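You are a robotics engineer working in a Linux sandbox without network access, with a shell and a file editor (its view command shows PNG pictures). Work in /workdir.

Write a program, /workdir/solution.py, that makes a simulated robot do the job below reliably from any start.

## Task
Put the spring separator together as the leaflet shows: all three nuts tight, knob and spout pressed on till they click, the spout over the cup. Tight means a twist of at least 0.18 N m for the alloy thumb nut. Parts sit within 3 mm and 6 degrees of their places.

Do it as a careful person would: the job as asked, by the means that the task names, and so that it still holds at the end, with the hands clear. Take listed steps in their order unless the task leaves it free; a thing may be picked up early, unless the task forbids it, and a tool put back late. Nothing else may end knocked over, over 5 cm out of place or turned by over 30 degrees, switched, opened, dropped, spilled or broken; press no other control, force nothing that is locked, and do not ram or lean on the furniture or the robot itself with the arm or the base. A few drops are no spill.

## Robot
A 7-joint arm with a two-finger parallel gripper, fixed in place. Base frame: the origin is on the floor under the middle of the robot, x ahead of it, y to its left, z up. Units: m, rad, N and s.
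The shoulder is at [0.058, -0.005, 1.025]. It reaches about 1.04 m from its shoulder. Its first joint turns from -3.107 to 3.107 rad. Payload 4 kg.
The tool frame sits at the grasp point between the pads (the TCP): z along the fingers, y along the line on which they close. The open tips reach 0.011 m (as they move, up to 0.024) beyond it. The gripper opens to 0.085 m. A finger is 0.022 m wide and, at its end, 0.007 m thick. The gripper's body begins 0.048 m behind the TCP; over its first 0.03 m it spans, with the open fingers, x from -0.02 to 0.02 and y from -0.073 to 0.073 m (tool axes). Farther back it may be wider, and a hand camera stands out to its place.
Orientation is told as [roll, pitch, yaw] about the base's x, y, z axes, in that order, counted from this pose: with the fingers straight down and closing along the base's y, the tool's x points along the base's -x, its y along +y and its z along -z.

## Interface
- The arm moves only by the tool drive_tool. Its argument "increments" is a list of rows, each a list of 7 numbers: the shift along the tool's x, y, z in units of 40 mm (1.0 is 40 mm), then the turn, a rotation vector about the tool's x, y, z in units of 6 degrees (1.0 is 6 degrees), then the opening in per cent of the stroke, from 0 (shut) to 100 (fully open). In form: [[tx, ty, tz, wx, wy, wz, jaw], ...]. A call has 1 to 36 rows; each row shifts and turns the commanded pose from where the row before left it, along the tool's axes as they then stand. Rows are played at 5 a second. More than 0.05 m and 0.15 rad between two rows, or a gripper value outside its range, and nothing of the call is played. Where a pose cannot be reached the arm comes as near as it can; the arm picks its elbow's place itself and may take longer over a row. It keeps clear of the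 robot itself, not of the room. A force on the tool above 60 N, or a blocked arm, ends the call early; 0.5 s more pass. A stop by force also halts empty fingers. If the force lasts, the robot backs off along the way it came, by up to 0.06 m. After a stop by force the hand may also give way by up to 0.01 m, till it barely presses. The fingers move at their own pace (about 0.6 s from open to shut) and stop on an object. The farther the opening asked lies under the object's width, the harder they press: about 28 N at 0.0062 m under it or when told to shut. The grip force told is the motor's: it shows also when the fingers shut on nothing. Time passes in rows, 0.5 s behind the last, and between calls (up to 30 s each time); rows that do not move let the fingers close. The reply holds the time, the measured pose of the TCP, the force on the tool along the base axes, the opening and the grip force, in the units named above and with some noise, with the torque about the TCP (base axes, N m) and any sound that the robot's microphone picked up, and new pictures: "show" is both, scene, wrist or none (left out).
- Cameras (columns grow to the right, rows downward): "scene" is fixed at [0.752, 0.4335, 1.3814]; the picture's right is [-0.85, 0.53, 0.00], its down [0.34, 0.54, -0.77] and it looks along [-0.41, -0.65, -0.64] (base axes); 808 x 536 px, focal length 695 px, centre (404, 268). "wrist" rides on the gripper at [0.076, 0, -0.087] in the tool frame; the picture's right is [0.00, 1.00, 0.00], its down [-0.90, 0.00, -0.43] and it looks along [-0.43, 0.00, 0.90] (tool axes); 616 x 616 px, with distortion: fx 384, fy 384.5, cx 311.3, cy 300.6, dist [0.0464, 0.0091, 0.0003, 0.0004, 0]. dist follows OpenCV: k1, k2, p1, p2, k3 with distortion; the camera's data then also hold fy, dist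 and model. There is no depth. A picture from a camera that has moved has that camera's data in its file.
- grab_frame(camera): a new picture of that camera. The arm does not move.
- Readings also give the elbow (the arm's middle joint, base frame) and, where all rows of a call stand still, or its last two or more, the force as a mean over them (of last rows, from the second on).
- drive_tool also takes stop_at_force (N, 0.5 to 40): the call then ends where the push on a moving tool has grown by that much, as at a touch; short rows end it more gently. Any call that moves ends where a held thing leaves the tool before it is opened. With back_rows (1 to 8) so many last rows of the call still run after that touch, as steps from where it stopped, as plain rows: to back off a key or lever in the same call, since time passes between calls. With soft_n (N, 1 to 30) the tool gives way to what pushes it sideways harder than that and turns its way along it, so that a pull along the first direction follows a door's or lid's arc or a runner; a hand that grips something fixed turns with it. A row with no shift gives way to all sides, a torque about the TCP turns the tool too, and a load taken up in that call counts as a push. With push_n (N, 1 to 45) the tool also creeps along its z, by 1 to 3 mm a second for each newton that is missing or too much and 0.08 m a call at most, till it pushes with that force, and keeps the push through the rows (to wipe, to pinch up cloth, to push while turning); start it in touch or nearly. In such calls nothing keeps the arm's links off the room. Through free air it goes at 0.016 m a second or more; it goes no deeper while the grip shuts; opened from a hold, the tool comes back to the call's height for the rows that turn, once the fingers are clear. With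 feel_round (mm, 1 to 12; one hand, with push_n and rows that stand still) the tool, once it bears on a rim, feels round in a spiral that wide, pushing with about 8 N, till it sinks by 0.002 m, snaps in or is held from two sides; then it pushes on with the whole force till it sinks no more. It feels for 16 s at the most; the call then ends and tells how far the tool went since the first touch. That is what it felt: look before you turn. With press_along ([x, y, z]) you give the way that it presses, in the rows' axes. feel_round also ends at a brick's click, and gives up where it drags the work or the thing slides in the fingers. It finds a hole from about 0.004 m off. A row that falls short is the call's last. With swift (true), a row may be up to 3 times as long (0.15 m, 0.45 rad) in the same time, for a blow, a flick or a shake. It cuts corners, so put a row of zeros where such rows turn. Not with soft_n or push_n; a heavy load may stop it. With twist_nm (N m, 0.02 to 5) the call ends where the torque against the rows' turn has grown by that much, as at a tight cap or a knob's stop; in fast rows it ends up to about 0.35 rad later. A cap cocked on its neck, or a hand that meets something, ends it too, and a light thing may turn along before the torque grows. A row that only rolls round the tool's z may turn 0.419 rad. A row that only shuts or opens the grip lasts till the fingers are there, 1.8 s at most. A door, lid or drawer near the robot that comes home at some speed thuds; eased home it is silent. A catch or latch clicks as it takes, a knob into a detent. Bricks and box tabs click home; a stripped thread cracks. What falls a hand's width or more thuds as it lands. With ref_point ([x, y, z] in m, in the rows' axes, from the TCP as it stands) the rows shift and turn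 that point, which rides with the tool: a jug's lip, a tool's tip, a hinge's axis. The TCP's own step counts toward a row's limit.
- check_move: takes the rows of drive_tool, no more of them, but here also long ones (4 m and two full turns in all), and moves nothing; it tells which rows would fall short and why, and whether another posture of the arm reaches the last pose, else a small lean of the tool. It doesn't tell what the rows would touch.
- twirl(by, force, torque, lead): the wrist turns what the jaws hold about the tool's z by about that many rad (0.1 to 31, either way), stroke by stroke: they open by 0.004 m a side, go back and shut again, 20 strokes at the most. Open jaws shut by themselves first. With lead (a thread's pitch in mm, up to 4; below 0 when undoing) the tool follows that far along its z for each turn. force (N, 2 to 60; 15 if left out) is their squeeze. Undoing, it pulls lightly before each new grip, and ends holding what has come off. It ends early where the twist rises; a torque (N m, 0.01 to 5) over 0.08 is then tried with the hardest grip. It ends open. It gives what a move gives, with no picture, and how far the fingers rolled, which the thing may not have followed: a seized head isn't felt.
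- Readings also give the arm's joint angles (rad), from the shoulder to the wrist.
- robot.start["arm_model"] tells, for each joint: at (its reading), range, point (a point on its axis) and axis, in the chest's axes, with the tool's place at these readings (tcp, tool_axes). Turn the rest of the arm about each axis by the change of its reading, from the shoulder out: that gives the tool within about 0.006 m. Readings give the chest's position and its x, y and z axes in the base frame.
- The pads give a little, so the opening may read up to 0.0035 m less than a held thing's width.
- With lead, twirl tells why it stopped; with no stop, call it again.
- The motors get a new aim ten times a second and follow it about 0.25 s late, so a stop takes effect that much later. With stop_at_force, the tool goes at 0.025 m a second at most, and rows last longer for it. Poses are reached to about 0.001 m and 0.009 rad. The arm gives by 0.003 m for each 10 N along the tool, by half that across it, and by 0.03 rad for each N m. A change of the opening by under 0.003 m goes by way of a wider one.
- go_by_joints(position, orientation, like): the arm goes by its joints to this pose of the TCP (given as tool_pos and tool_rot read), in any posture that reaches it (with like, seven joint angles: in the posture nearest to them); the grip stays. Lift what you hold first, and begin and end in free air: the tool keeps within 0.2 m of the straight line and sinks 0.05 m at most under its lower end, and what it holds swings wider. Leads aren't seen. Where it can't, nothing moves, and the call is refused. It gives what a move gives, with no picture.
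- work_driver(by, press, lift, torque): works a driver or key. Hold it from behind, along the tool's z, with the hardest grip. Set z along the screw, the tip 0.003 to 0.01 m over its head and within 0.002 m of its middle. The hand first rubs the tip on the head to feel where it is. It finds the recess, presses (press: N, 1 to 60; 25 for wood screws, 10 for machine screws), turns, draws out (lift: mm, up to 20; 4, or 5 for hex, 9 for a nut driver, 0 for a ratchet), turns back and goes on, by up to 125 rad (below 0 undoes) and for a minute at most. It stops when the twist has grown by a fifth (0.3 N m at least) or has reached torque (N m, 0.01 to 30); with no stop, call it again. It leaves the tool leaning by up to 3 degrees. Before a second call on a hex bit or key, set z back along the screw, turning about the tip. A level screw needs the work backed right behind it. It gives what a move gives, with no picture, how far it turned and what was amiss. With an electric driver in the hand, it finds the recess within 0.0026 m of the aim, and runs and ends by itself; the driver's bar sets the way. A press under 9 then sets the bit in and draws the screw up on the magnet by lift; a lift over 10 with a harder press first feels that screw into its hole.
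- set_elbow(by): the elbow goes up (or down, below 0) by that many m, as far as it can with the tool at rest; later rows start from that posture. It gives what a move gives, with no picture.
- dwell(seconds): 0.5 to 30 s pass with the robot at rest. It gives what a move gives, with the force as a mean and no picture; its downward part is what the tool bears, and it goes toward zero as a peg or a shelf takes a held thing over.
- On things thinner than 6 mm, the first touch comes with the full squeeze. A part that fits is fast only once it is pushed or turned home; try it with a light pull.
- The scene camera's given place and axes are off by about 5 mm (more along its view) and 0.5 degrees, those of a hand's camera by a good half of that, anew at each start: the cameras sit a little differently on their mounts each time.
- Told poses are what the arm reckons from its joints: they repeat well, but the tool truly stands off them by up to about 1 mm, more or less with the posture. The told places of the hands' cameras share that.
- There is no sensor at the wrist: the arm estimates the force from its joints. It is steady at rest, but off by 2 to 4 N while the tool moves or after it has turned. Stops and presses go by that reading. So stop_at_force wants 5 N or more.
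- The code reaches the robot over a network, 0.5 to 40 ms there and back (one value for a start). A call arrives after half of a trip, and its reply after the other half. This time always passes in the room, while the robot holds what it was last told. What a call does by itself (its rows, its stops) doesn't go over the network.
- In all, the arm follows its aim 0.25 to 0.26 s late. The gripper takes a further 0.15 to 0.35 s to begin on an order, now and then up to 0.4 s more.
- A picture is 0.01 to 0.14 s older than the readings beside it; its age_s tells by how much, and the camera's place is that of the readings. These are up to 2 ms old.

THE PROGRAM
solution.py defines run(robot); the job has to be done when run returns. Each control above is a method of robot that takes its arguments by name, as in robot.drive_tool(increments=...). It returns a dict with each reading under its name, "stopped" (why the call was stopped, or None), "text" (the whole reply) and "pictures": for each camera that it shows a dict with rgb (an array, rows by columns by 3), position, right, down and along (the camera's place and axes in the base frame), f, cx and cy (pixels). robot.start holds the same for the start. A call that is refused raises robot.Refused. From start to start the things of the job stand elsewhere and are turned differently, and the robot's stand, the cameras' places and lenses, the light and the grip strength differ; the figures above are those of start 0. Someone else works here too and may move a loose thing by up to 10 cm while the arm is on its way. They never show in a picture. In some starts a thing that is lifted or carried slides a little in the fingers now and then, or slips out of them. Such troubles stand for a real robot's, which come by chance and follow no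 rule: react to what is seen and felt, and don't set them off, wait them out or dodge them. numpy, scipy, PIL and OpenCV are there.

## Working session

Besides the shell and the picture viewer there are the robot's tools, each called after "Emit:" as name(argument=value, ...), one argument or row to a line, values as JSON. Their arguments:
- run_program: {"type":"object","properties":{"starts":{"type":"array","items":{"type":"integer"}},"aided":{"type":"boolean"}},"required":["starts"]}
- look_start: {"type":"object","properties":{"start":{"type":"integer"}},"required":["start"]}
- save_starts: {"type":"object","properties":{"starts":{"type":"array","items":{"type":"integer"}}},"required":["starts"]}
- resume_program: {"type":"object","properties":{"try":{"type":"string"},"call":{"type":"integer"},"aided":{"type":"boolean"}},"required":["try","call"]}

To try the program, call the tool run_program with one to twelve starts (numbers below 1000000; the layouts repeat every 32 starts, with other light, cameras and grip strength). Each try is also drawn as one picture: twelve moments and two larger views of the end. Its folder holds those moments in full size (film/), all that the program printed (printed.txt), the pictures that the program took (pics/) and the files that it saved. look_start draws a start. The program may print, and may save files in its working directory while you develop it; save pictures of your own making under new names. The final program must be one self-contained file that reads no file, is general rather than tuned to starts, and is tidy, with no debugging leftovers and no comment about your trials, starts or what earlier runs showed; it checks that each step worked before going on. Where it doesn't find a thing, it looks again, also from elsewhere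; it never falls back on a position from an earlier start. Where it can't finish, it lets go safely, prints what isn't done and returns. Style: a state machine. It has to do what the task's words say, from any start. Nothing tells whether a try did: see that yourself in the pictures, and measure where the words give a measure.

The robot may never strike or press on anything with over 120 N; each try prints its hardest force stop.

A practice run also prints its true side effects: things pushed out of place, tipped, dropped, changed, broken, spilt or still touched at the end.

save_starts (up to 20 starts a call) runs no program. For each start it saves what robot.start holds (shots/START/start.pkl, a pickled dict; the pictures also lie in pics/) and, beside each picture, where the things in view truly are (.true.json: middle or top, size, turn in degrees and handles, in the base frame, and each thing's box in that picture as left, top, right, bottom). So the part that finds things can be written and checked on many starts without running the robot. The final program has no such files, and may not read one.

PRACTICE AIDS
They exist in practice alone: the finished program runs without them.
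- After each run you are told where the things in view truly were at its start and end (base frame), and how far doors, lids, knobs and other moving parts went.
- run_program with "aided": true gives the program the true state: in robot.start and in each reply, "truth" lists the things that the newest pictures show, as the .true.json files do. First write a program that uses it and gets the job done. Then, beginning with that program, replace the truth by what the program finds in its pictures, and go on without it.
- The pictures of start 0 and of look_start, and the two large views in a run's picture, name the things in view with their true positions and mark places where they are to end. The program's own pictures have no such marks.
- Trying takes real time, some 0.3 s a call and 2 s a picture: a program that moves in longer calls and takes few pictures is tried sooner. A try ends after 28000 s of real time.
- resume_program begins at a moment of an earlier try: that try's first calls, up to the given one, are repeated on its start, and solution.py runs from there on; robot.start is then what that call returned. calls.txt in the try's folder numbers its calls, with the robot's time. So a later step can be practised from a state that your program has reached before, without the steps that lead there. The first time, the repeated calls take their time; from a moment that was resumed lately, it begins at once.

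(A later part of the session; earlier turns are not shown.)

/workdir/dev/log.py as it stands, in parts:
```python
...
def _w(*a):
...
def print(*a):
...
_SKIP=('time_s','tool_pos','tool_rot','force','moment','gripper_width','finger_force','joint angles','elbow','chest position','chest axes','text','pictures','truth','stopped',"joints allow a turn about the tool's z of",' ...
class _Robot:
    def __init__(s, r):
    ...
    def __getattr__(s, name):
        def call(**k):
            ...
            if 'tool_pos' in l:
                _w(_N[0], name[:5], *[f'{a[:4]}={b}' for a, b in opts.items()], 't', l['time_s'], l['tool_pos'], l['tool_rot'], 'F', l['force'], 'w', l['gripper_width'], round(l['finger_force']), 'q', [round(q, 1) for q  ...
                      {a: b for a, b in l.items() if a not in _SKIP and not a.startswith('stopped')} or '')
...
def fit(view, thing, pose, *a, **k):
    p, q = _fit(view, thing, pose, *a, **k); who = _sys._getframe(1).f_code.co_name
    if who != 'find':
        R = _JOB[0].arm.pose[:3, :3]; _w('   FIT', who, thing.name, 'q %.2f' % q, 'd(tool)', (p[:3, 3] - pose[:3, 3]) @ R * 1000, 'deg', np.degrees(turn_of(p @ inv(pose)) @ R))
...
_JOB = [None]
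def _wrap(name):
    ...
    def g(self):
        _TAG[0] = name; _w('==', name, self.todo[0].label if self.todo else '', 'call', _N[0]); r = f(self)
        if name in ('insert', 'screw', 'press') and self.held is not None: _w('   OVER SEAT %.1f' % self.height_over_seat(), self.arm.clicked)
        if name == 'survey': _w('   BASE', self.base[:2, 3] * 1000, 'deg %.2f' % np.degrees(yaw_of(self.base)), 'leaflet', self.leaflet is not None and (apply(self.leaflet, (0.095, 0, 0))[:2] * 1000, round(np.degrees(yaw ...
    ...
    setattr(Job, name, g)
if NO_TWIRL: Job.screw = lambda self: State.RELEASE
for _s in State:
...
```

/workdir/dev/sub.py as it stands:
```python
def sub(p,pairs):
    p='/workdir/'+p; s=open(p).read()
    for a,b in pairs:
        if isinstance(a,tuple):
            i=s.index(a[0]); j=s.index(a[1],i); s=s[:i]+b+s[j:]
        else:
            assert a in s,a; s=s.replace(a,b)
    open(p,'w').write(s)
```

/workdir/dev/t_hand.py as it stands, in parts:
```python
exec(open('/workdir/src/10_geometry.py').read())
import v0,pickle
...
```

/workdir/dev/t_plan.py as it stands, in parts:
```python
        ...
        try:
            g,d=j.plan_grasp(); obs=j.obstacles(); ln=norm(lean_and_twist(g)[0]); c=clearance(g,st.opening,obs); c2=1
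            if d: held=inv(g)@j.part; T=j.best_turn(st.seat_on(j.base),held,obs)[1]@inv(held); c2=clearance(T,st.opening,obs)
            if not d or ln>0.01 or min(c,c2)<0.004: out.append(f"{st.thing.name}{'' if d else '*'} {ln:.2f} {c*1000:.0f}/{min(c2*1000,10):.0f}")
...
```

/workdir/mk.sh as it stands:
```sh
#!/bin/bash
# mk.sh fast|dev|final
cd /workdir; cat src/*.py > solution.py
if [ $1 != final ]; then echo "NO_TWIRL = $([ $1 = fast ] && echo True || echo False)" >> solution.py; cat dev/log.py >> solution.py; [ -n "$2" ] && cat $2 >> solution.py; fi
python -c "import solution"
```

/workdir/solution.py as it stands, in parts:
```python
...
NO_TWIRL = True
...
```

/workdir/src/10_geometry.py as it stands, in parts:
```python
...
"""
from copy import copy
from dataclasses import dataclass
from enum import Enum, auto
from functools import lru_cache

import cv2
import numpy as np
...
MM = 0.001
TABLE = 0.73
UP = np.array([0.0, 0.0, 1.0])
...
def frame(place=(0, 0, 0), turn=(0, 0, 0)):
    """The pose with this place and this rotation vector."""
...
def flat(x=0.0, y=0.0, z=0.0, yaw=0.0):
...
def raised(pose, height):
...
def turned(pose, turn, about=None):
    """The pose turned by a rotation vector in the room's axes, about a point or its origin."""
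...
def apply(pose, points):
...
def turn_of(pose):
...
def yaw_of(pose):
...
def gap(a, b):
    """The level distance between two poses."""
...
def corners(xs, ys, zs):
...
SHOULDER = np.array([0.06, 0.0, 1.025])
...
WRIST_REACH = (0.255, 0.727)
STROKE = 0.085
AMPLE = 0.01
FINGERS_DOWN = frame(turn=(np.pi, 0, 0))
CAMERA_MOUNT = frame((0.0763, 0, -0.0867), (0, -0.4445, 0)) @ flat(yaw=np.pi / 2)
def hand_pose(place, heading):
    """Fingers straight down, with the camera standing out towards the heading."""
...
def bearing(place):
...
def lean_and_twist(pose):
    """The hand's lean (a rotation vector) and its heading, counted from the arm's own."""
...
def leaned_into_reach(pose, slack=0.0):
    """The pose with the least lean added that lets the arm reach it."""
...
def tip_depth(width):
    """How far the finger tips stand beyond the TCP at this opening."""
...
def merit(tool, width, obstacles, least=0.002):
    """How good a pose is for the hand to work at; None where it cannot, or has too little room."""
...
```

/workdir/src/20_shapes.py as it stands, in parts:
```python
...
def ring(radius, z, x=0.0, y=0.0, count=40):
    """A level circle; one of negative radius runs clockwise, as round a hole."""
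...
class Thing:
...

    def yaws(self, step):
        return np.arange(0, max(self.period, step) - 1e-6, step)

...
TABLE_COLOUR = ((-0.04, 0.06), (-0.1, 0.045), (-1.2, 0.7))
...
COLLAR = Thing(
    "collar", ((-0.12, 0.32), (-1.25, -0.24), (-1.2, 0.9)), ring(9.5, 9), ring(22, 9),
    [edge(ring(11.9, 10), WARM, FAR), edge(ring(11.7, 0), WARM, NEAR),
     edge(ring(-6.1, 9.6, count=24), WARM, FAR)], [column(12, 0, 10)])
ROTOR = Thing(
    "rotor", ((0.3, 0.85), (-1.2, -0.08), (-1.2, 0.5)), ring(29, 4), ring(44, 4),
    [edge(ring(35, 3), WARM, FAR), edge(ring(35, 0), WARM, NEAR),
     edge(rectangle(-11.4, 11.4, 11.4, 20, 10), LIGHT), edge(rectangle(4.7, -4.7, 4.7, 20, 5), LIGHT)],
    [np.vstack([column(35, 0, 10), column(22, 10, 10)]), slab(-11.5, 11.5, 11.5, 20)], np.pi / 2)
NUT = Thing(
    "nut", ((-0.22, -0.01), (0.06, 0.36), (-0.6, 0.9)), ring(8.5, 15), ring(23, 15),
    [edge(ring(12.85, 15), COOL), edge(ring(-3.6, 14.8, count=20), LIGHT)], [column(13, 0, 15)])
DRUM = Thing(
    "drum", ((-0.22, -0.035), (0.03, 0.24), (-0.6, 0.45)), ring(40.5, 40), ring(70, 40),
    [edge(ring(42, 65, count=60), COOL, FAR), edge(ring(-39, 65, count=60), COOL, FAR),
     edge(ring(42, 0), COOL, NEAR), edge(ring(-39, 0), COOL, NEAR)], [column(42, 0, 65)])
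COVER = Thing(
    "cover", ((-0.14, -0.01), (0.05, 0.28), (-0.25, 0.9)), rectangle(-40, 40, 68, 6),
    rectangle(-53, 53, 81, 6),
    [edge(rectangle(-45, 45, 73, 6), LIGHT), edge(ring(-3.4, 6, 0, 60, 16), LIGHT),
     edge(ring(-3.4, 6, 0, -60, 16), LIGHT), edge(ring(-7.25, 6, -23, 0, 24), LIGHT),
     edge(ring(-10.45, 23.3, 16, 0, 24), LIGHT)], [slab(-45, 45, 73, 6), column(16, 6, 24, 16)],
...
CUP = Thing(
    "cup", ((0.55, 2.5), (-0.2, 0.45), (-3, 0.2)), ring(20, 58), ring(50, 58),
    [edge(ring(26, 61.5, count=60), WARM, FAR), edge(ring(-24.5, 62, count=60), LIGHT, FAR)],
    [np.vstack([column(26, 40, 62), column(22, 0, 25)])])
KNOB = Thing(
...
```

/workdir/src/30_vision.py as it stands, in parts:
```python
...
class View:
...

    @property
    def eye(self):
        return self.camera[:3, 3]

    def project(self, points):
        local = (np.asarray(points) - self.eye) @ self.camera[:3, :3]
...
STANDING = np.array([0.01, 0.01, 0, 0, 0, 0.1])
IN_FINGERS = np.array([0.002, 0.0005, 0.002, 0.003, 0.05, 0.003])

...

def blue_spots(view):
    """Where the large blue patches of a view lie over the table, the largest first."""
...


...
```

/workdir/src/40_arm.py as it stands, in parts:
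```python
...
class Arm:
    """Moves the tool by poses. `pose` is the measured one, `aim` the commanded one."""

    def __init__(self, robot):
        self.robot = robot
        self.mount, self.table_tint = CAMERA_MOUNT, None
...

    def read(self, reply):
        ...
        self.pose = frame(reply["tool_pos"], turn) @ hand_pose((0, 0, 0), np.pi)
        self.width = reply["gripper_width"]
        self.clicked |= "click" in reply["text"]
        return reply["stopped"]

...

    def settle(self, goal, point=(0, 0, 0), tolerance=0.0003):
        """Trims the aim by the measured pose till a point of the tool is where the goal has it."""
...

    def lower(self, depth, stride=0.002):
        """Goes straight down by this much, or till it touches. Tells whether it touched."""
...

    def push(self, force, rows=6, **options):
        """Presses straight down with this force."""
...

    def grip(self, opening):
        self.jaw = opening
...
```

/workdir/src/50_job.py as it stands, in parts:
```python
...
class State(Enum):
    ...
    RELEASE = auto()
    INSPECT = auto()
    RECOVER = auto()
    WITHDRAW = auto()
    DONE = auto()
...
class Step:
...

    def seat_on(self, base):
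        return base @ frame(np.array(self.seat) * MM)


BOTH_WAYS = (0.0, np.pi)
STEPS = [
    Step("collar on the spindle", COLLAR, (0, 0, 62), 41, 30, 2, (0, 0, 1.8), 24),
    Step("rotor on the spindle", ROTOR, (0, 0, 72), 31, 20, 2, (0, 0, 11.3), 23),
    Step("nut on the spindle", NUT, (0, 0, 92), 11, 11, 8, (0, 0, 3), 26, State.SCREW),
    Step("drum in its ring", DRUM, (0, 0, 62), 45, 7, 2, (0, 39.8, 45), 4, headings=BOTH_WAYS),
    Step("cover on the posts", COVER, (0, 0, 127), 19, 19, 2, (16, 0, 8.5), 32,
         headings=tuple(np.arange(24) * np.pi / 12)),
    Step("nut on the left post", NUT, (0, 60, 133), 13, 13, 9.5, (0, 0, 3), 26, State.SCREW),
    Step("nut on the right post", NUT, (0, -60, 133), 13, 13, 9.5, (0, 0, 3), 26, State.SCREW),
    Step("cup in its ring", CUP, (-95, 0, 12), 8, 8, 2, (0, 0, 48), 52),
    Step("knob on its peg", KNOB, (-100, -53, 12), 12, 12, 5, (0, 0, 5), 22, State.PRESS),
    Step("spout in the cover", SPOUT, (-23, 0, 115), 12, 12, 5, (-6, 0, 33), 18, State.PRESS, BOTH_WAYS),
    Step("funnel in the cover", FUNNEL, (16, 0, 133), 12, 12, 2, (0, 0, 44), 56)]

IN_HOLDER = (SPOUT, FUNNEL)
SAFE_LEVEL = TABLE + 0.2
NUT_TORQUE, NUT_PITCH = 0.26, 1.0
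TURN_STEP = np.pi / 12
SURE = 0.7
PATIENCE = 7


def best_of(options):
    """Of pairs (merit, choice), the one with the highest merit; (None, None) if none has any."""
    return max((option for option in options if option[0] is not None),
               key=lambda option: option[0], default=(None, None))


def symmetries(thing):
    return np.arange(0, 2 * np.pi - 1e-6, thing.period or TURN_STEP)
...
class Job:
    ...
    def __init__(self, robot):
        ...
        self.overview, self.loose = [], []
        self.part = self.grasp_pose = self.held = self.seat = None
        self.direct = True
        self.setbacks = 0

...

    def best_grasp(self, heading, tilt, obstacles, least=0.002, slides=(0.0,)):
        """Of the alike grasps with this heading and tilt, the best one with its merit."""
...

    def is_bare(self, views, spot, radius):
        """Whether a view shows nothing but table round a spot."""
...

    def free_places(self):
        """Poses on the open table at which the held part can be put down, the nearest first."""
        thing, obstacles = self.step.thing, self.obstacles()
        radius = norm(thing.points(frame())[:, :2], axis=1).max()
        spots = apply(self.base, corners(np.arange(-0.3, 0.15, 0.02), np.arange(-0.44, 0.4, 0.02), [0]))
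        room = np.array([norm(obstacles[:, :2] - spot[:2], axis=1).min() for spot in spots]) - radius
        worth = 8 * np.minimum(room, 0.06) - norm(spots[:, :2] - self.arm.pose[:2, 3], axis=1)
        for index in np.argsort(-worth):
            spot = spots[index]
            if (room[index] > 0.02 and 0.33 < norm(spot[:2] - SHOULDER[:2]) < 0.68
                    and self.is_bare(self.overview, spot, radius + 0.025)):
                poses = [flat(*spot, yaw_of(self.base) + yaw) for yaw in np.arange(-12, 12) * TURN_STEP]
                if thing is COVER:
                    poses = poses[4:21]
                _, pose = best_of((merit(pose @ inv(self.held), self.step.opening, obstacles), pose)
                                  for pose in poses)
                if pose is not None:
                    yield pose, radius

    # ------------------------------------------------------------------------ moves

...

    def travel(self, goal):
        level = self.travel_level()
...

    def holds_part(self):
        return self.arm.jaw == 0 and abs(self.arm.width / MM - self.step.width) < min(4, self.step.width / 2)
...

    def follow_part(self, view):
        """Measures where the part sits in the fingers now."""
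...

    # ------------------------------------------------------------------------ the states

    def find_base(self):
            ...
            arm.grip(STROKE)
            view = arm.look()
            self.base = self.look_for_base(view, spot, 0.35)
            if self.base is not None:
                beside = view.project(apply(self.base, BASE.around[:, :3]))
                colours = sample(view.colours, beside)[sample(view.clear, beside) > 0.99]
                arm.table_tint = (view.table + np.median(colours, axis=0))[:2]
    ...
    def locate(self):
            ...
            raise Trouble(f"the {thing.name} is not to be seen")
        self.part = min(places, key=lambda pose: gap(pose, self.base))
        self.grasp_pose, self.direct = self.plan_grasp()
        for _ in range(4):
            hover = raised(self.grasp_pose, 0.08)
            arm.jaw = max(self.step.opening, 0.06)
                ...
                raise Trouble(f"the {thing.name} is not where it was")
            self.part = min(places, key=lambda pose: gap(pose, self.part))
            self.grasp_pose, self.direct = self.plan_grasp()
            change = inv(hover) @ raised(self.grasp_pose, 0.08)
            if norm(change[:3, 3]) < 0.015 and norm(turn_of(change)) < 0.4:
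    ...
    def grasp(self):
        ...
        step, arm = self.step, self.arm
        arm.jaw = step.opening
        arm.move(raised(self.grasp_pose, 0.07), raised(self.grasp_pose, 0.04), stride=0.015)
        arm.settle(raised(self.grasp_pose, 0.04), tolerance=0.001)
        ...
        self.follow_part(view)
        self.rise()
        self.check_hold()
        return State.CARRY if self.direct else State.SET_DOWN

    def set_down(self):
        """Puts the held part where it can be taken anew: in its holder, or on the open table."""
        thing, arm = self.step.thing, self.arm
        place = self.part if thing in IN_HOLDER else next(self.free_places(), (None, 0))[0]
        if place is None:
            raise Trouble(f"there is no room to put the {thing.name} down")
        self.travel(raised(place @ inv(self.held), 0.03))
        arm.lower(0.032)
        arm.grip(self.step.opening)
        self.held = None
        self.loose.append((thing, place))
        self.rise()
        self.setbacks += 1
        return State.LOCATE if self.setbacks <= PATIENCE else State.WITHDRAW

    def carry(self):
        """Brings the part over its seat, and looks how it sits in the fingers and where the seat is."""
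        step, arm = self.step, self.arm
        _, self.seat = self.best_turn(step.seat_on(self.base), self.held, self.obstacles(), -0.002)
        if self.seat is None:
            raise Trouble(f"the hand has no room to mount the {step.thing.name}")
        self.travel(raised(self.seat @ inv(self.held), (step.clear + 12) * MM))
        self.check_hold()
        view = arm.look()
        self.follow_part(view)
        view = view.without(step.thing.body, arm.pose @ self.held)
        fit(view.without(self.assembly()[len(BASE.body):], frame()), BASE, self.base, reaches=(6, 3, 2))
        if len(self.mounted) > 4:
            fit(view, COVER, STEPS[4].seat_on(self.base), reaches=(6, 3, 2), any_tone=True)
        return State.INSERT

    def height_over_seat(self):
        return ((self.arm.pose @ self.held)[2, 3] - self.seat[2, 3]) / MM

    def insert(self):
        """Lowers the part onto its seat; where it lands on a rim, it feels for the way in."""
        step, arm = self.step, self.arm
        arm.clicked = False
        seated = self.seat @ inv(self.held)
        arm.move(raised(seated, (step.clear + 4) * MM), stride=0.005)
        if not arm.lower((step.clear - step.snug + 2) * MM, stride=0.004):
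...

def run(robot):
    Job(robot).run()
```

View /workdir/dev/a.png

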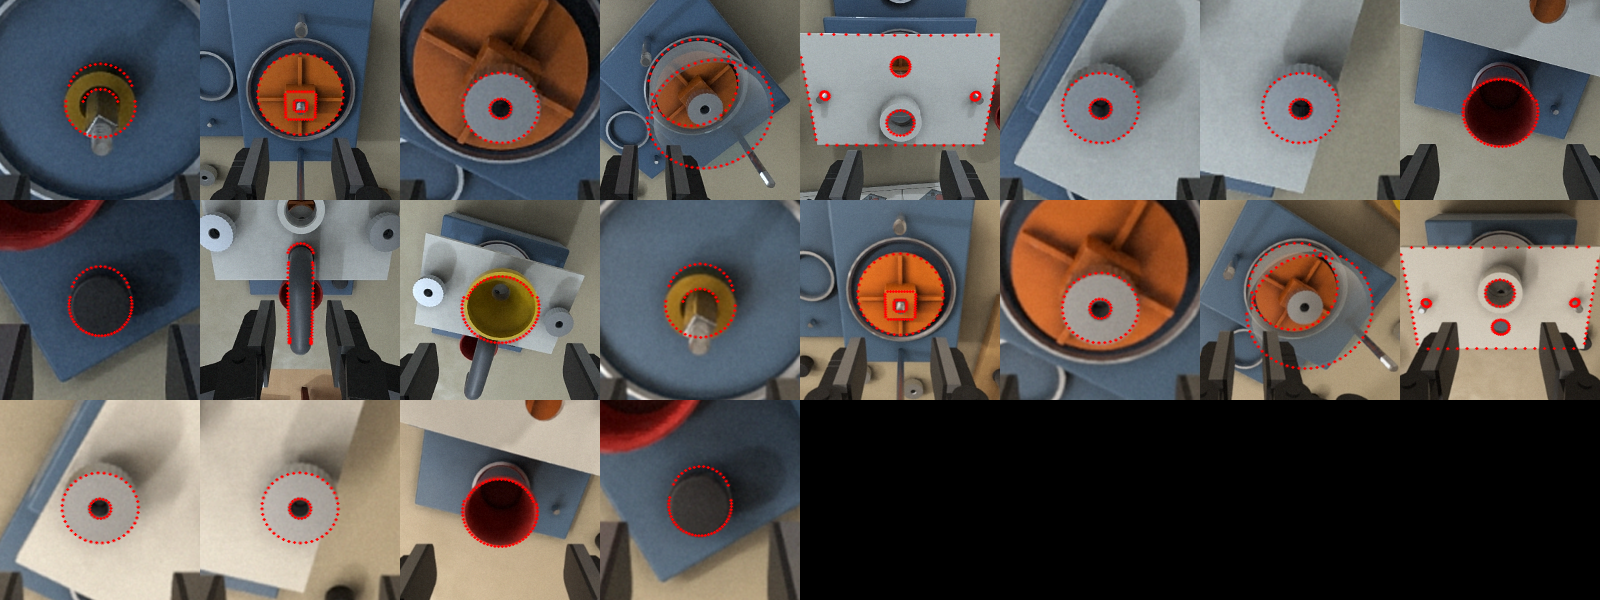

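```bash
cd /workdir && python - <<'E'
exec(open('dev/sub.py').read())
sub('src/40_arm.py',[
('''    """Moves the tool by poses. `pose` is the measured one, `aim` the commanded one."""''',
 '''    """Moves the tool by poses. `pose` is the measured one, `aim` the commanded one.

    clicked: a part was heard to snap home, and was not heard to pop out since.
    """'''),
('''        self.width = reply["gripper_width"]
        self.clicked |= "click" in reply["text"]
''','''        self.width, self.joints = reply["gripper_width"], reply["joint angles"]
        for sound in re.findall("snap|click|pop", str(reply.get("heard"))):
            self.clicked = sound != "pop"
'''),
(('    def settle(','    def lower('),'''    def is_wound_up(self):
        """Whether the shoulder has turned far from the line to the hand."""
        return abs(self.joints[0] - bearing(self.pose[:3, 3])) > 1.5

    def settle(self, goal, point=(0, 0, 0), tolerance=0.0003):
        """Trims the aim by the measured pose till a point of the tool is where the goal has it."""
        for slack in np.arange(1, 3, 0.2):
            miss, twist = apply(self.pose, point) - apply(goal, point), turn_of(self.pose @ inv(goal))
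            if max(norm(miss[:2]) / tolerance, abs(miss[2]) / 0.0007, norm(twist) / 0.006) < slack:
                return
            self.aim = frame(0.7 * miss) @ turned(goal, 0.7 * twist, apply(goal, point))
            self.follow([goal])

'''),
(('    def push(','    def grip('),'''    def push(self, force, **options):
        """Presses straight down with this force, then eases off."""
        down = (self.aim[:3, :3].T @ -UP).tolist()
        stop = self.follow([self.aim] * 6, push_n=force, press_along=down, **options)
        self.aim = raised(self.pose, 0 if stop else -force * GIVE)
        self.follow([self.pose] * 2)

'''),
])
sub('src/10_geometry.py',[('from copy import copy','import re\nfrom copy import copy'),('STROKE = 0.085\n','STROKE = 0.085\nGIVE = 0.0003\n')])
sub('src/30_vision.py',[('IN_FINGERS = np.array([0.002, 0.0005, 0.002, 0.003, 0.05, 0.003])','IN_FINGERS = np.array([0, 0.0005, 0.003, 0, 0.05, 0])')])
sub('src/50_job.py',[
('    INSPECT = auto()\n','    INSPECT = auto()\n    REGRIP = auto()\n'),
(('    def seat_on(','IN_HOLDER = '),'''    def seat_on(self, base):
        return base @ frame(np.array(self.seat) * MM)

    def grasps(self, slide=0.0):
        """The ways to take the part, the handiest first: (cost, lean, tool pose in its frame)."""
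        back, ways = flat(z=-tip_depth(self.width * MM)), []
        for heading in self.headings:
            for lean in np.arange(-14, 15) * 0.06:
                tips = hand_pose(np.array(self.pinch) * MM + 0.011 * abs(np.sin(lean)) * UP, heading)
                poses = [tips @ frame((slide, 0, 0), (0, lean, 0))]
                if self.thing is SPOUT and lean:
                    poses.append(hand_pose(SPOUT_BACK, heading) @ frame(turn=(lean, 0, 0)) @ flat(z=0.016))
                cost = 0.025 * abs(lean) + 0.008 * abs(np.sin(heading))
                ways += [(cost, abs(lean), pose @ back) for pose in poses]
        return sorted(ways, key=lambda way: way[0])


BOTH_WAYS = (0.0, np.pi)
STEPS = [
    Step("collar on the spindle", COLLAR, (0, 0, 62), 41, 30, 4, (0, 0, 1.8), 24),
    Step("rotor on the spindle", ROTOR, (0, 0, 72), 31, 20, 4, (0, 0, 11.3), 23),
    Step("nut on the spindle", NUT, (0, 0, 92), 11, 11, 8.5, (0, 0, 3), 26, State.SCREW),
    Step("drum in its ring", DRUM, (0, 0, 62), 45, 7, 3.5, (0, 39.8, 45), 4, headings=BOTH_WAYS),
    Step("cover on the posts", COVER, (0, 0, 127), 19, 19, 3, (16, 0, 8.5), 32,
         headings=tuple(np.arange(24) * np.pi / 12)),
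    Step("nut on the left post", NUT, (0, 60, 133), 13, 13, 10.5, (0, 0, 3), 26, State.SCREW),
    Step("nut on the right post", NUT, (0, -60, 133), 13, 13, 10.5, (0, 0, 3), 26, State.SCREW),
    Step("cup in its ring", CUP, (-95, 0, 12), 8, 8, 3.5, (0, 0, 48), 52),
    Step("knob on its peg", KNOB, (-100, -53, 12), 12, 12, 5, (0, 0, 5), 22, State.PRESS),
    Step("spout in the cover", SPOUT, (-23, 0, 115), 12, 12, 5, (-6, 0, 33), 18, State.PRESS, BOTH_WAYS),
    Step("funnel in the cover", FUNNEL, (16, 0, 129), 16, 16, 4, (0, 0, 44), 56)]

SPOUT_BACK = (-0.03, 0, 0.051)
'''),
('''        self.part = self.grasp_pose = self.held = self.seat = None
        self.direct = True
''','''        self.part = self.grasp_pose = self.held = self.seat = self.seat_pose = None
        self.direct, self.tight = True, False
'''),
(('    def best_grasp(','    def is_bare('),'''    def best_turn(self, place, grasp, obstacles, least=0.002):
        """Of the alike ways for the part to stand at a place, the best for a grasp, with its merit."""
        poses = [place @ flat(yaw=yaw) for yaw in symmetries(self.step.thing)]
        return best_of((merit(pose @ grasp, self.step.opening, obstacles, least), pose) for pose in poses)

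    def mounting_grasp(self):
        """The best tool pose to take the part so that the hand has room at its seat too, or None."""
        step, obstacles = self.step, self.obstacles()
        best, choice = -np.inf, None
        for cost, lean, grasp in step.grasps():
            if lean <= step.most_lean and 2 * AMPLE - cost > best:
                here, part = self.best_turn(self.part, grasp, obstacles)
                there = None if here is None else self.best_turn(step.seat_on(self.base), grasp, obstacles)[0]
                if there is not None and here + there - cost > best:
                    best, choice = here + there - cost, part @ grasp
        return choice

    def fetching_grasp(self):
        """The best tool pose to take the part from an awkward spot, or None."""
        step, obstacles = self.step, self.obstacles()
        best, choice = -np.inf, None
        for slide in (0, 0.003, -0.003, 0.006, -0.006):
            for cost, _, grasp in step.grasps(slide):
                cost = cost / 2 + abs(slide)
                if step.thing not in IN_HOLDER and AMPLE - cost > best:
                    here, part = self.best_turn(self.part, grasp, obstacles, -0.002)
                    if here is not None and here - cost > best:
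                        best, choice = here - cost, part @ grasp
        return choice

    def plan_grasp(self, places):
        """Picks one of these alike parts and a grasp, if it can be one that serves to mount it."""
        for self.direct, plan in ((True, self.mounting_grasp), (False, self.fetching_grasp)):
            for self.part in places:
                self.grasp_pose = plan()
                if self.grasp_pose is not None:
                    return
        raise Trouble(f"the hand cannot get at the {self.step.thing.name}")

'''),
(('    def is_bare(','    def free_places('),''),
(('    def free_places(','    # ------------------------------------------------------------------------ moves'),'''    def free_places(self):
        """Poses on the open table at which the held part can be put down, the nearest first."""
        thing, obstacles = self.step.thing, self.obstacles()
        spots = apply(self.base, corners(np.arange(-0.3, 0.15, 0.02), np.arange(-0.44, 0.4, 0.02), [0]))
        room = np.array([norm(obstacles[:, :2] - spot[:2], axis=1).min() for spot in spots]) - thing.radius
        worth = 8 * np.minimum(room, 0.06) - norm(spots[:, :2] - self.arm.pose[:2, 3], axis=1)
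        yaws = yaw_of(self.base) + TURN_STEP * (np.arange(-8, 9) if thing is COVER else np.arange(24))
        for index in np.argsort(-worth):
            spot = spots[index]
            if (room[index] > 0.02 and 0.33 < norm(spot[:2] - SHOULDER[:2]) < 0.68
                    and any(bareness(view, spot, thing.radius + 0.025)[0] > 0.95 for view in self.overview)):
                poses = [flat(*spot, yaw) for yaw in yaws]
                _, pose = best_of((merit(pose @ inv(self.held), self.step.opening, obstacles), pose)
                                  for pose in poses)
                if pose is not None:
                    yield pose

'''),
(('    def travel(','    def holds_part('),'''    def unwind(self):
        """Brings the arm back into its plain posture, high over the table."""
        arm = self.arm
        high = leaned_into_reach(at_least(arm.pose, TABLE + 0.4))
        arm.aim = arm.pose
        arm.follow(arm.path(arm.pose, high, 0.02))
        arm.jump(high)

    def travel(self, goal):
        """Goes to the goal over all that stands on the table."""
        arm, level = self.arm, self.travel_level()
        if arm.aim[2, 3] < level - 0.005:
            arm.move(at_least(arm.aim, level))
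        arm.move(at_least(goal, level))
        if arm.is_wound_up():
            self.unwind()
        if not arm.is_at(goal):
            arm.move(goal)

'''),
(('    def follow_part(','    # ------------------------------------------------------------------------ the states'),'''    def follow_part(self):
        """Looks whether the part has slid in the fingers, and if so, where it sits now."""
        self.check_hold()
        thing, tool, view = self.step.thing, self.arm.pose, self.arm.look()
        pinch = tool @ flat(z=tip_depth(self.arm.width) - 0.005)
        _, unmoved = fit(view, thing, tool @ self.held, IN_FINGERS / 10, pinch, (2, 2), any_tone=True)
        slides = [pinch @ frame((0, 0, z), (0, tilt, 0)) @ inv(pinch)
                  for z in (0, 0.003, 0.006, 0.009) for tilt in (-0.2, -0.1, 0, 0.1, 0.2)]
        fits = [fit(view, thing, slide @ tool @ self.held, IN_FINGERS, pinch, (5, 3, 2), any_tone=True)
                for slide in slides if unmoved < 0.8]
        quality, pose = best_of((quality, pose) for pose, quality in fits if quality > max(unmoved + 0.2, SURE))
        if pose is not None:
            self.held = inv(tool) @ pose

    def height_over(self, place):
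        return ((self.arm.pose @ self.held)[2, 3] - place[2, 3]) / MM

    def put(self, place, snug, rest):
        """Lowers the held part onto a place; where it lands on a rim, it feels for the way in."""
        arm = self.arm
        if not arm.lower((self.height_over(place) - snug - 2) * MM, stride=0.004):
            arm.settle(raised(place @ inv(self.held), (snug + 2) * MM), self.held[:3, 3])
            self.check_hold()
            arm.lower((snug + 4) * MM)
        for spiral in (2, 3, 4, None):
            self.check_hold()
            if self.height_over(place) > rest:
                self.follow_part()
            if self.height_over(place) < rest or arm.clicked:
                return
            if spiral:
                arm.push(8, feel_round=spiral)
                arm.lower(max(self.height_over(place) + 1, 1) * MM)
        raise Trouble(f"the {self.step.thing.name} does not go into its place")

    def let_go(self):
        arm = self.arm
        arm.grip(max(arm.jaw, self.step.opening))
        self.held = None
        self.rise()

'''),
(('        self.part = min(places, key=lambda pose: gap(pose, self.base))','        for _ in range(4):\n            hover'),'''        self.plan_grasp(sorted(places, key=lambda pose: gap(pose, self.base)))
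'''),
('''            self.part = min(places, key=lambda pose: gap(pose, self.part))
            self.grasp_pose, self.direct = self.plan_grasp()
''','''            self.plan_grasp([min(places, key=lambda pose: gap(pose, self.part))])
'''),
('''        view = arm.look()
        fit(view, step.thing, arm.pose @ self.held, reaches=(6, 3, 2))
        self.follow_part(view)
        self.rise()
''','''        self.rise()
'''),
('''        arm.jaw = step.opening
        arm.move(raised(self.grasp_pose, 0.07)''','''        self.seat, self.tight, arm.clicked = None, False, False
        arm.jaw = step.opening
        arm.move(raised(self.grasp_pose, 0.07)'''),
(('    def set_down(','def run(robot)'),'''    def set_down(self):
        """Puts the held part where it can be taken anew: in its holder, or on the open table."""
        thing, arm = self.step.thing, self.arm
        for place in [self.part] if thing in IN_HOLDER else islice(self.free_places(), 0, 40, 8):
            self.travel(raised(place @ inv(self.held), 0.15))
            self.check_hold()
            view = arm.look().without(thing.body, arm.pose @ self.held)
            if thing in IN_HOLDER or bareness(view, place[:3, 3], thing.radius + 0.01)[1] < 0.1:
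                break
        else:
            raise Trouble(f"there is no room to put the {thing.name} down")
        arm.move(raised(place @ inv(self.held), 0.03))
        self.put(place, 12, 8)
        self.let_go()
        self.loose.append((thing, place))
        self.setbacks += 1
        return State.LOCATE if self.setbacks <= PATIENCE else State.WITHDRAW

    def carry(self):
        """Brings the part over its seat, and looks how it sits in the fingers."""
        step = self.step
        _, self.seat = self.best_turn(step.seat_on(self.base), inv(self.held), self.obstacles(), -0.002)
        if self.seat is None:
            raise Trouble(f"the hand has no room to mount the {step.thing.name}")
        self.seat_pose = self.seat @ inv(self.held)
        self.travel(raised(self.seat_pose, (step.clear + 14) * MM))
        self.follow_part()
        self.arm.move(raised(self.seat @ inv(self.held), (step.clear + 8) * MM), stride=0.005)
        return State.INSERT

    def insert(self):
        self.put(self.seat, self.step.snug, self.step.rest)
        return self.step.then

    def screw(self):
        """Turns the nut down till the wrist feels the torque."""
        for _ in range(6):
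            stop = self.arm.twirl(20, NUT_TORQUE, NUT_PITCH)
            if stop:
                self.tight = "rose to the torque" in stop
                break
        return State.RELEASE

    def press(self):
        """Presses the part on, harder each time, till it clicks."""
        for force in (8, 14, 20):
            if not self.arm.clicked:
                self.arm.push(force)
        return State.RELEASE

    def release(self):
        self.let_go()
        return State.INSPECT

    def inspect(self):
        """Looks whether the part is on its seat; if it is also fastened, its step is done."""
        step, arm = self.step, self.arm
        arm.jaw = max(step.opening, 0.06)
        for height, turn in ((0.07, 0), (0.12, -0.8 * np.sign(lean_and_twist(self.seat_pose)[1]))):
            goal = turned(raised(self.seat_pose, height), turn * UP)
            self.travel(goal) if turn or gap(goal, arm.pose) > 0.01 else arm.move(goal)
            pose, quality = fit(arm.look(), step.thing, self.seat, STANDING / 10, reaches=(4, 2), any_tone=True)
            if quality > 0.5 and gap(pose, self.seat) < 0.0025:
                break
        else:
            raise Trouble(f"the {step.thing.name} is not on its seat")
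        if not {State.SCREW: self.tight, State.PRESS: arm.clicked}.get(step.then, True):
            return State.REGRIP
        print(f"done: {step.label}")
        self.mounted.append(self.todo.pop(0))
        self.seat, self.setbacks = None, 0
        return State.LOCATE if self.todo else State.WITHDRAW

    def regrip(self):
        """Takes hold again of a part that lies on its seat but is not fastened."""
        arm = self.arm
        self.setbacks += 1
        if self.setbacks > PATIENCE:
            return State.WITHDRAW
        arm.jaw = self.step.opening
        self.travel(raised(self.seat_pose, 0.04))
        arm.lower(0.04, stride=0.005)
        arm.grip(0)
        self.check_hold()
        self.held = inv(arm.pose) @ self.seat
        return self.step.then

    def recover(self):
        """Frees the hand and starts the step anew, or gives up after too many setbacks."""
        holding, lost = self.held is not None and self.holds_part(), self.held is not None
        if self.setbacks > PATIENCE + holding:
            return State.WITHDRAW
        if self.base is None:
            return State.FIND_BASE
        if self.arm.is_wound_up():
            self.unwind()
        if holding:
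            self.rise()
            return State.SET_DOWN
        self.let_go()
        if lost and self.seat is not None:
            return State.INSPECT
        wanted = sum(step.thing is self.step.thing for step in self.todo)
        return State.LOCATE if len(self.places_of(self.step.thing)) == wanted else State.SURVEY

    def withdraw(self):
        """Lays down what the hand may still hold, and lifts it clear of everything."""
        arm = self.arm
        if self.held is not None:
            arm.lower(arm.pose[2, 3] - TABLE - 0.025, stride=0.004)
            self.let_go()
        arm.move(at_least(arm.aim, SAFE_LEVEL + 0.12))
        return State.DONE


'''),
])
sub('src/10_geometry.py',[('from functools import lru_cache\n','from functools import lru_cache\nfrom itertools import islice\n')])
sub('src/20_shapes.py',[('    def yaws(self, step):','''    @property
    def radius(self):
        return norm(np.vstack(self.body)[:, :2], axis=1).max()

    def yaws(self, step):''')])
sub('src/30_vision.py',[('def blue_spots(view):','''def bareness(view, spot, radius):
    """The shares of a disc on the table in which the view shows the table, and something else."""
    disc = np.vstack([ring(part * radius / MM, 0)[:, :3] for part in (0.3, 0.65, 1)]) + spot
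    table, clear = (sample(layer, view.project(disc)).mean() for layer in (view.shows(TABLE_COLOUR), view.clear))
    return table, clear - table


def blue_spots(view):''')])
sub('dev/log.py',[
("'q', [round(q, 1) for q in l['joint angles'][2::2]], (l['stopped'] or '')[:170],","'q', [round(q, 1) for q in l['joint angles'][0::2]], _near(l, 1), (l['stopped'] or '').replace('the force on the tool changed by as much as was asked', 'TOUCH').split('; the commanded')[0][:200],"),
("class _Robot:","""def _near(l, only_held=0):
    j = _JOB[0]
    if not j or not j.todo or not l.get('truth') or (only_held and j.held is None): return ''
    pose = frame(l['tool_pos'], Rotation.from_euler('xyz', l['tool_rot']).as_rotvec()) @ hand_pose((0, 0, 0), np.pi)
    ts = [t for t in l['truth'] if j.step.thing.name == t['name'].split()[-1]]
    if not ts: return ''
    t = min(ts, key=lambda t: norm(np.array(t['centre']) - pose[:3, 3]))
    return f"<{(apply(inv(pose), t['centre']) * 1000).round(1)} tilt {t['tilt']}>"
class _Robot:"""),
("if who != 'find':","if who != 'find' and len(a) < 3 or (len(a) > 2 and a[2] == (2, 2)):"),
("self.height_over_seat(), self.arm.clicked)","self.height_over(self.seat), self.arm.clicked, self.tight)"),
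("if NO_TWIRL: Job.screw = lambda self: State.RELEASE","""def _screw(self):
    self.tight = True; self.seat = raised(self.seat, 0.006); return State.RELEASE
if NO_TWIRL: Job.screw = _screw
_fp = Job.follow_part
def _fp2(self):
    h = self.held; _fp(self)
    if h is not self.held: _w('   SLID', (self.held[:3, 3] - h[:3, 3]) * 1000, np.degrees(turn_of(self.held @ inv(h))))
Job.follow_part = _fp2"""),
])
sub('dev/t_plan.py',[("g,d=j.plan_grasp();","j.plan_grasp(sorted(j.places_of(st.thing),key=lambda p:gap(p,j.base))); g,d=j.grasp_pose,j.direct;"),("j.base),held,obs)","j.base),inv(held),obs)")])
E
./mk.sh fast && cd dev && python t_plan.py
```

```text
0 1 s nut* 0.06 10/10, cup 0.06 10/10, knob 0.30 10/8
1 1 s cup 0.06 10/10, knob 0.30 10/8
2 1 s cup 0.24 10/10, knob 0.30 10/8, spout 0.06 10/10, funnel 0.06 10/10
3 1 s cup 0.36 10/10, knob 0.30 10/8
4 1 s collar 0.18 5/10, drum 0.30 10/10, nut* 0.24 9/10, cup 0.06 10/10, knob 0.30 10/8
5 1 s cup 0.06 10/10, knob 0.30 10/8
6 1 s cup 0.06 10/10, knob 0.30 10/8, spout 0.06 10/10, funnel 0.06 10/10
7 1 s cup* 0.54 10/10, knob 0.30 10/8, funnel 0.06 10/10
8 1 s cup 0.06 10/10, knob 0.30 10/8
9 1 s cup 0.06 10/10, knob 0.30 10/8
10 1 s cup 0.12 10/10, knob 0.30 10/8
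11 1 s cup 0.24 10/10, knob 0.30 10/8
12 1 s collar 0.18 7/10, drum 0.06 10/10, nut* 0.24 9/10, cup 0.06 10/10, knob 0.30 10/8
13 1 s drum 0.12 10/10, cup 0.06 10/10, knob 0.30 10/8
14 1 s cup 0.06 10/10, knob 0.30 10/8
15 1 s drum 0.12 10/10, cup 0.24 9/10, knob 0.30 10/8, spout 0.06 10/10
16 1 s cup 0.06 10/10, knob 0.30 10/8
17 1 s nut* 0.06 10/10, cup 0.06 10/10, knob 0.30 10/8
18 1 s nut* 0.12 10/10, cup 0.06 10/10, knob 0.18 10/6, spout 0.30 10/10, funnel 0.06 10/10
19 1 s cup 0.06 10/10, knob 0.30 10/8
20 1 s cup 0.06 10/10, knob 0.30 10/8
21 1 s knob 0.30 10/8
22 1 s collar 0.36 10/7, cup 0.06 10/10, knob 0.30 10/8
23 1 s cup 0.12 10/10, knob 0.30 10/8, spout 0.06 10/10
24 1 s cup 0.06 10/10, knob 0.30 10/8
25 1 s cup 0.06 10/10, knob 0.30 10/8
26 1 s nut* 0.36 10/10, cup 0.06 10/10, knob 0.30 10/8
27 1 s cup 0.06 10/10, knob 0.30 10/8
28 1 s collar 0.24 10/6, cup 0.12 10/10, knob 0.30 10/8
29 1 s cup 0.12 9/10, knob 0.30 10/8
30 1 s cup 0.30 10/10, knob 0.30 10/8, spout 0.18 10/10, funnel 0.06 10/10
31 1 s cup 0.18 10/10, knob 0.30 10/8
```

```bash
cd /workdir && python - <<'E'
exec(open('dev/sub.py').read())
sub('src/40_arm.py',[
('''        stop = self.follow([self.aim] * 6, push_n=force, press_along=down, **options)
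        self.aim = raised(self.pose, 0 if stop else -force * GIVE)
        self.follow([self.pose] * 2)
''','''        self.follow([self.aim] * 6, push_n=force, press_along=down, **options)
        self.aim = self.pose
        for _ in range(4):
            if self.load > 3:
                self.aim = raised(self.pose, -self.load * GIVE)
                self.follow([self.pose] * 2)
'''),
('''self.width, self.joints = reply["gripper_width"], reply["joint angles"]''','''self.width, self.joints, self.load = reply["gripper_width"], reply["joint angles"], reply["force"][2]''')])
E
./mk.sh dev
```

```text
(no output)
```

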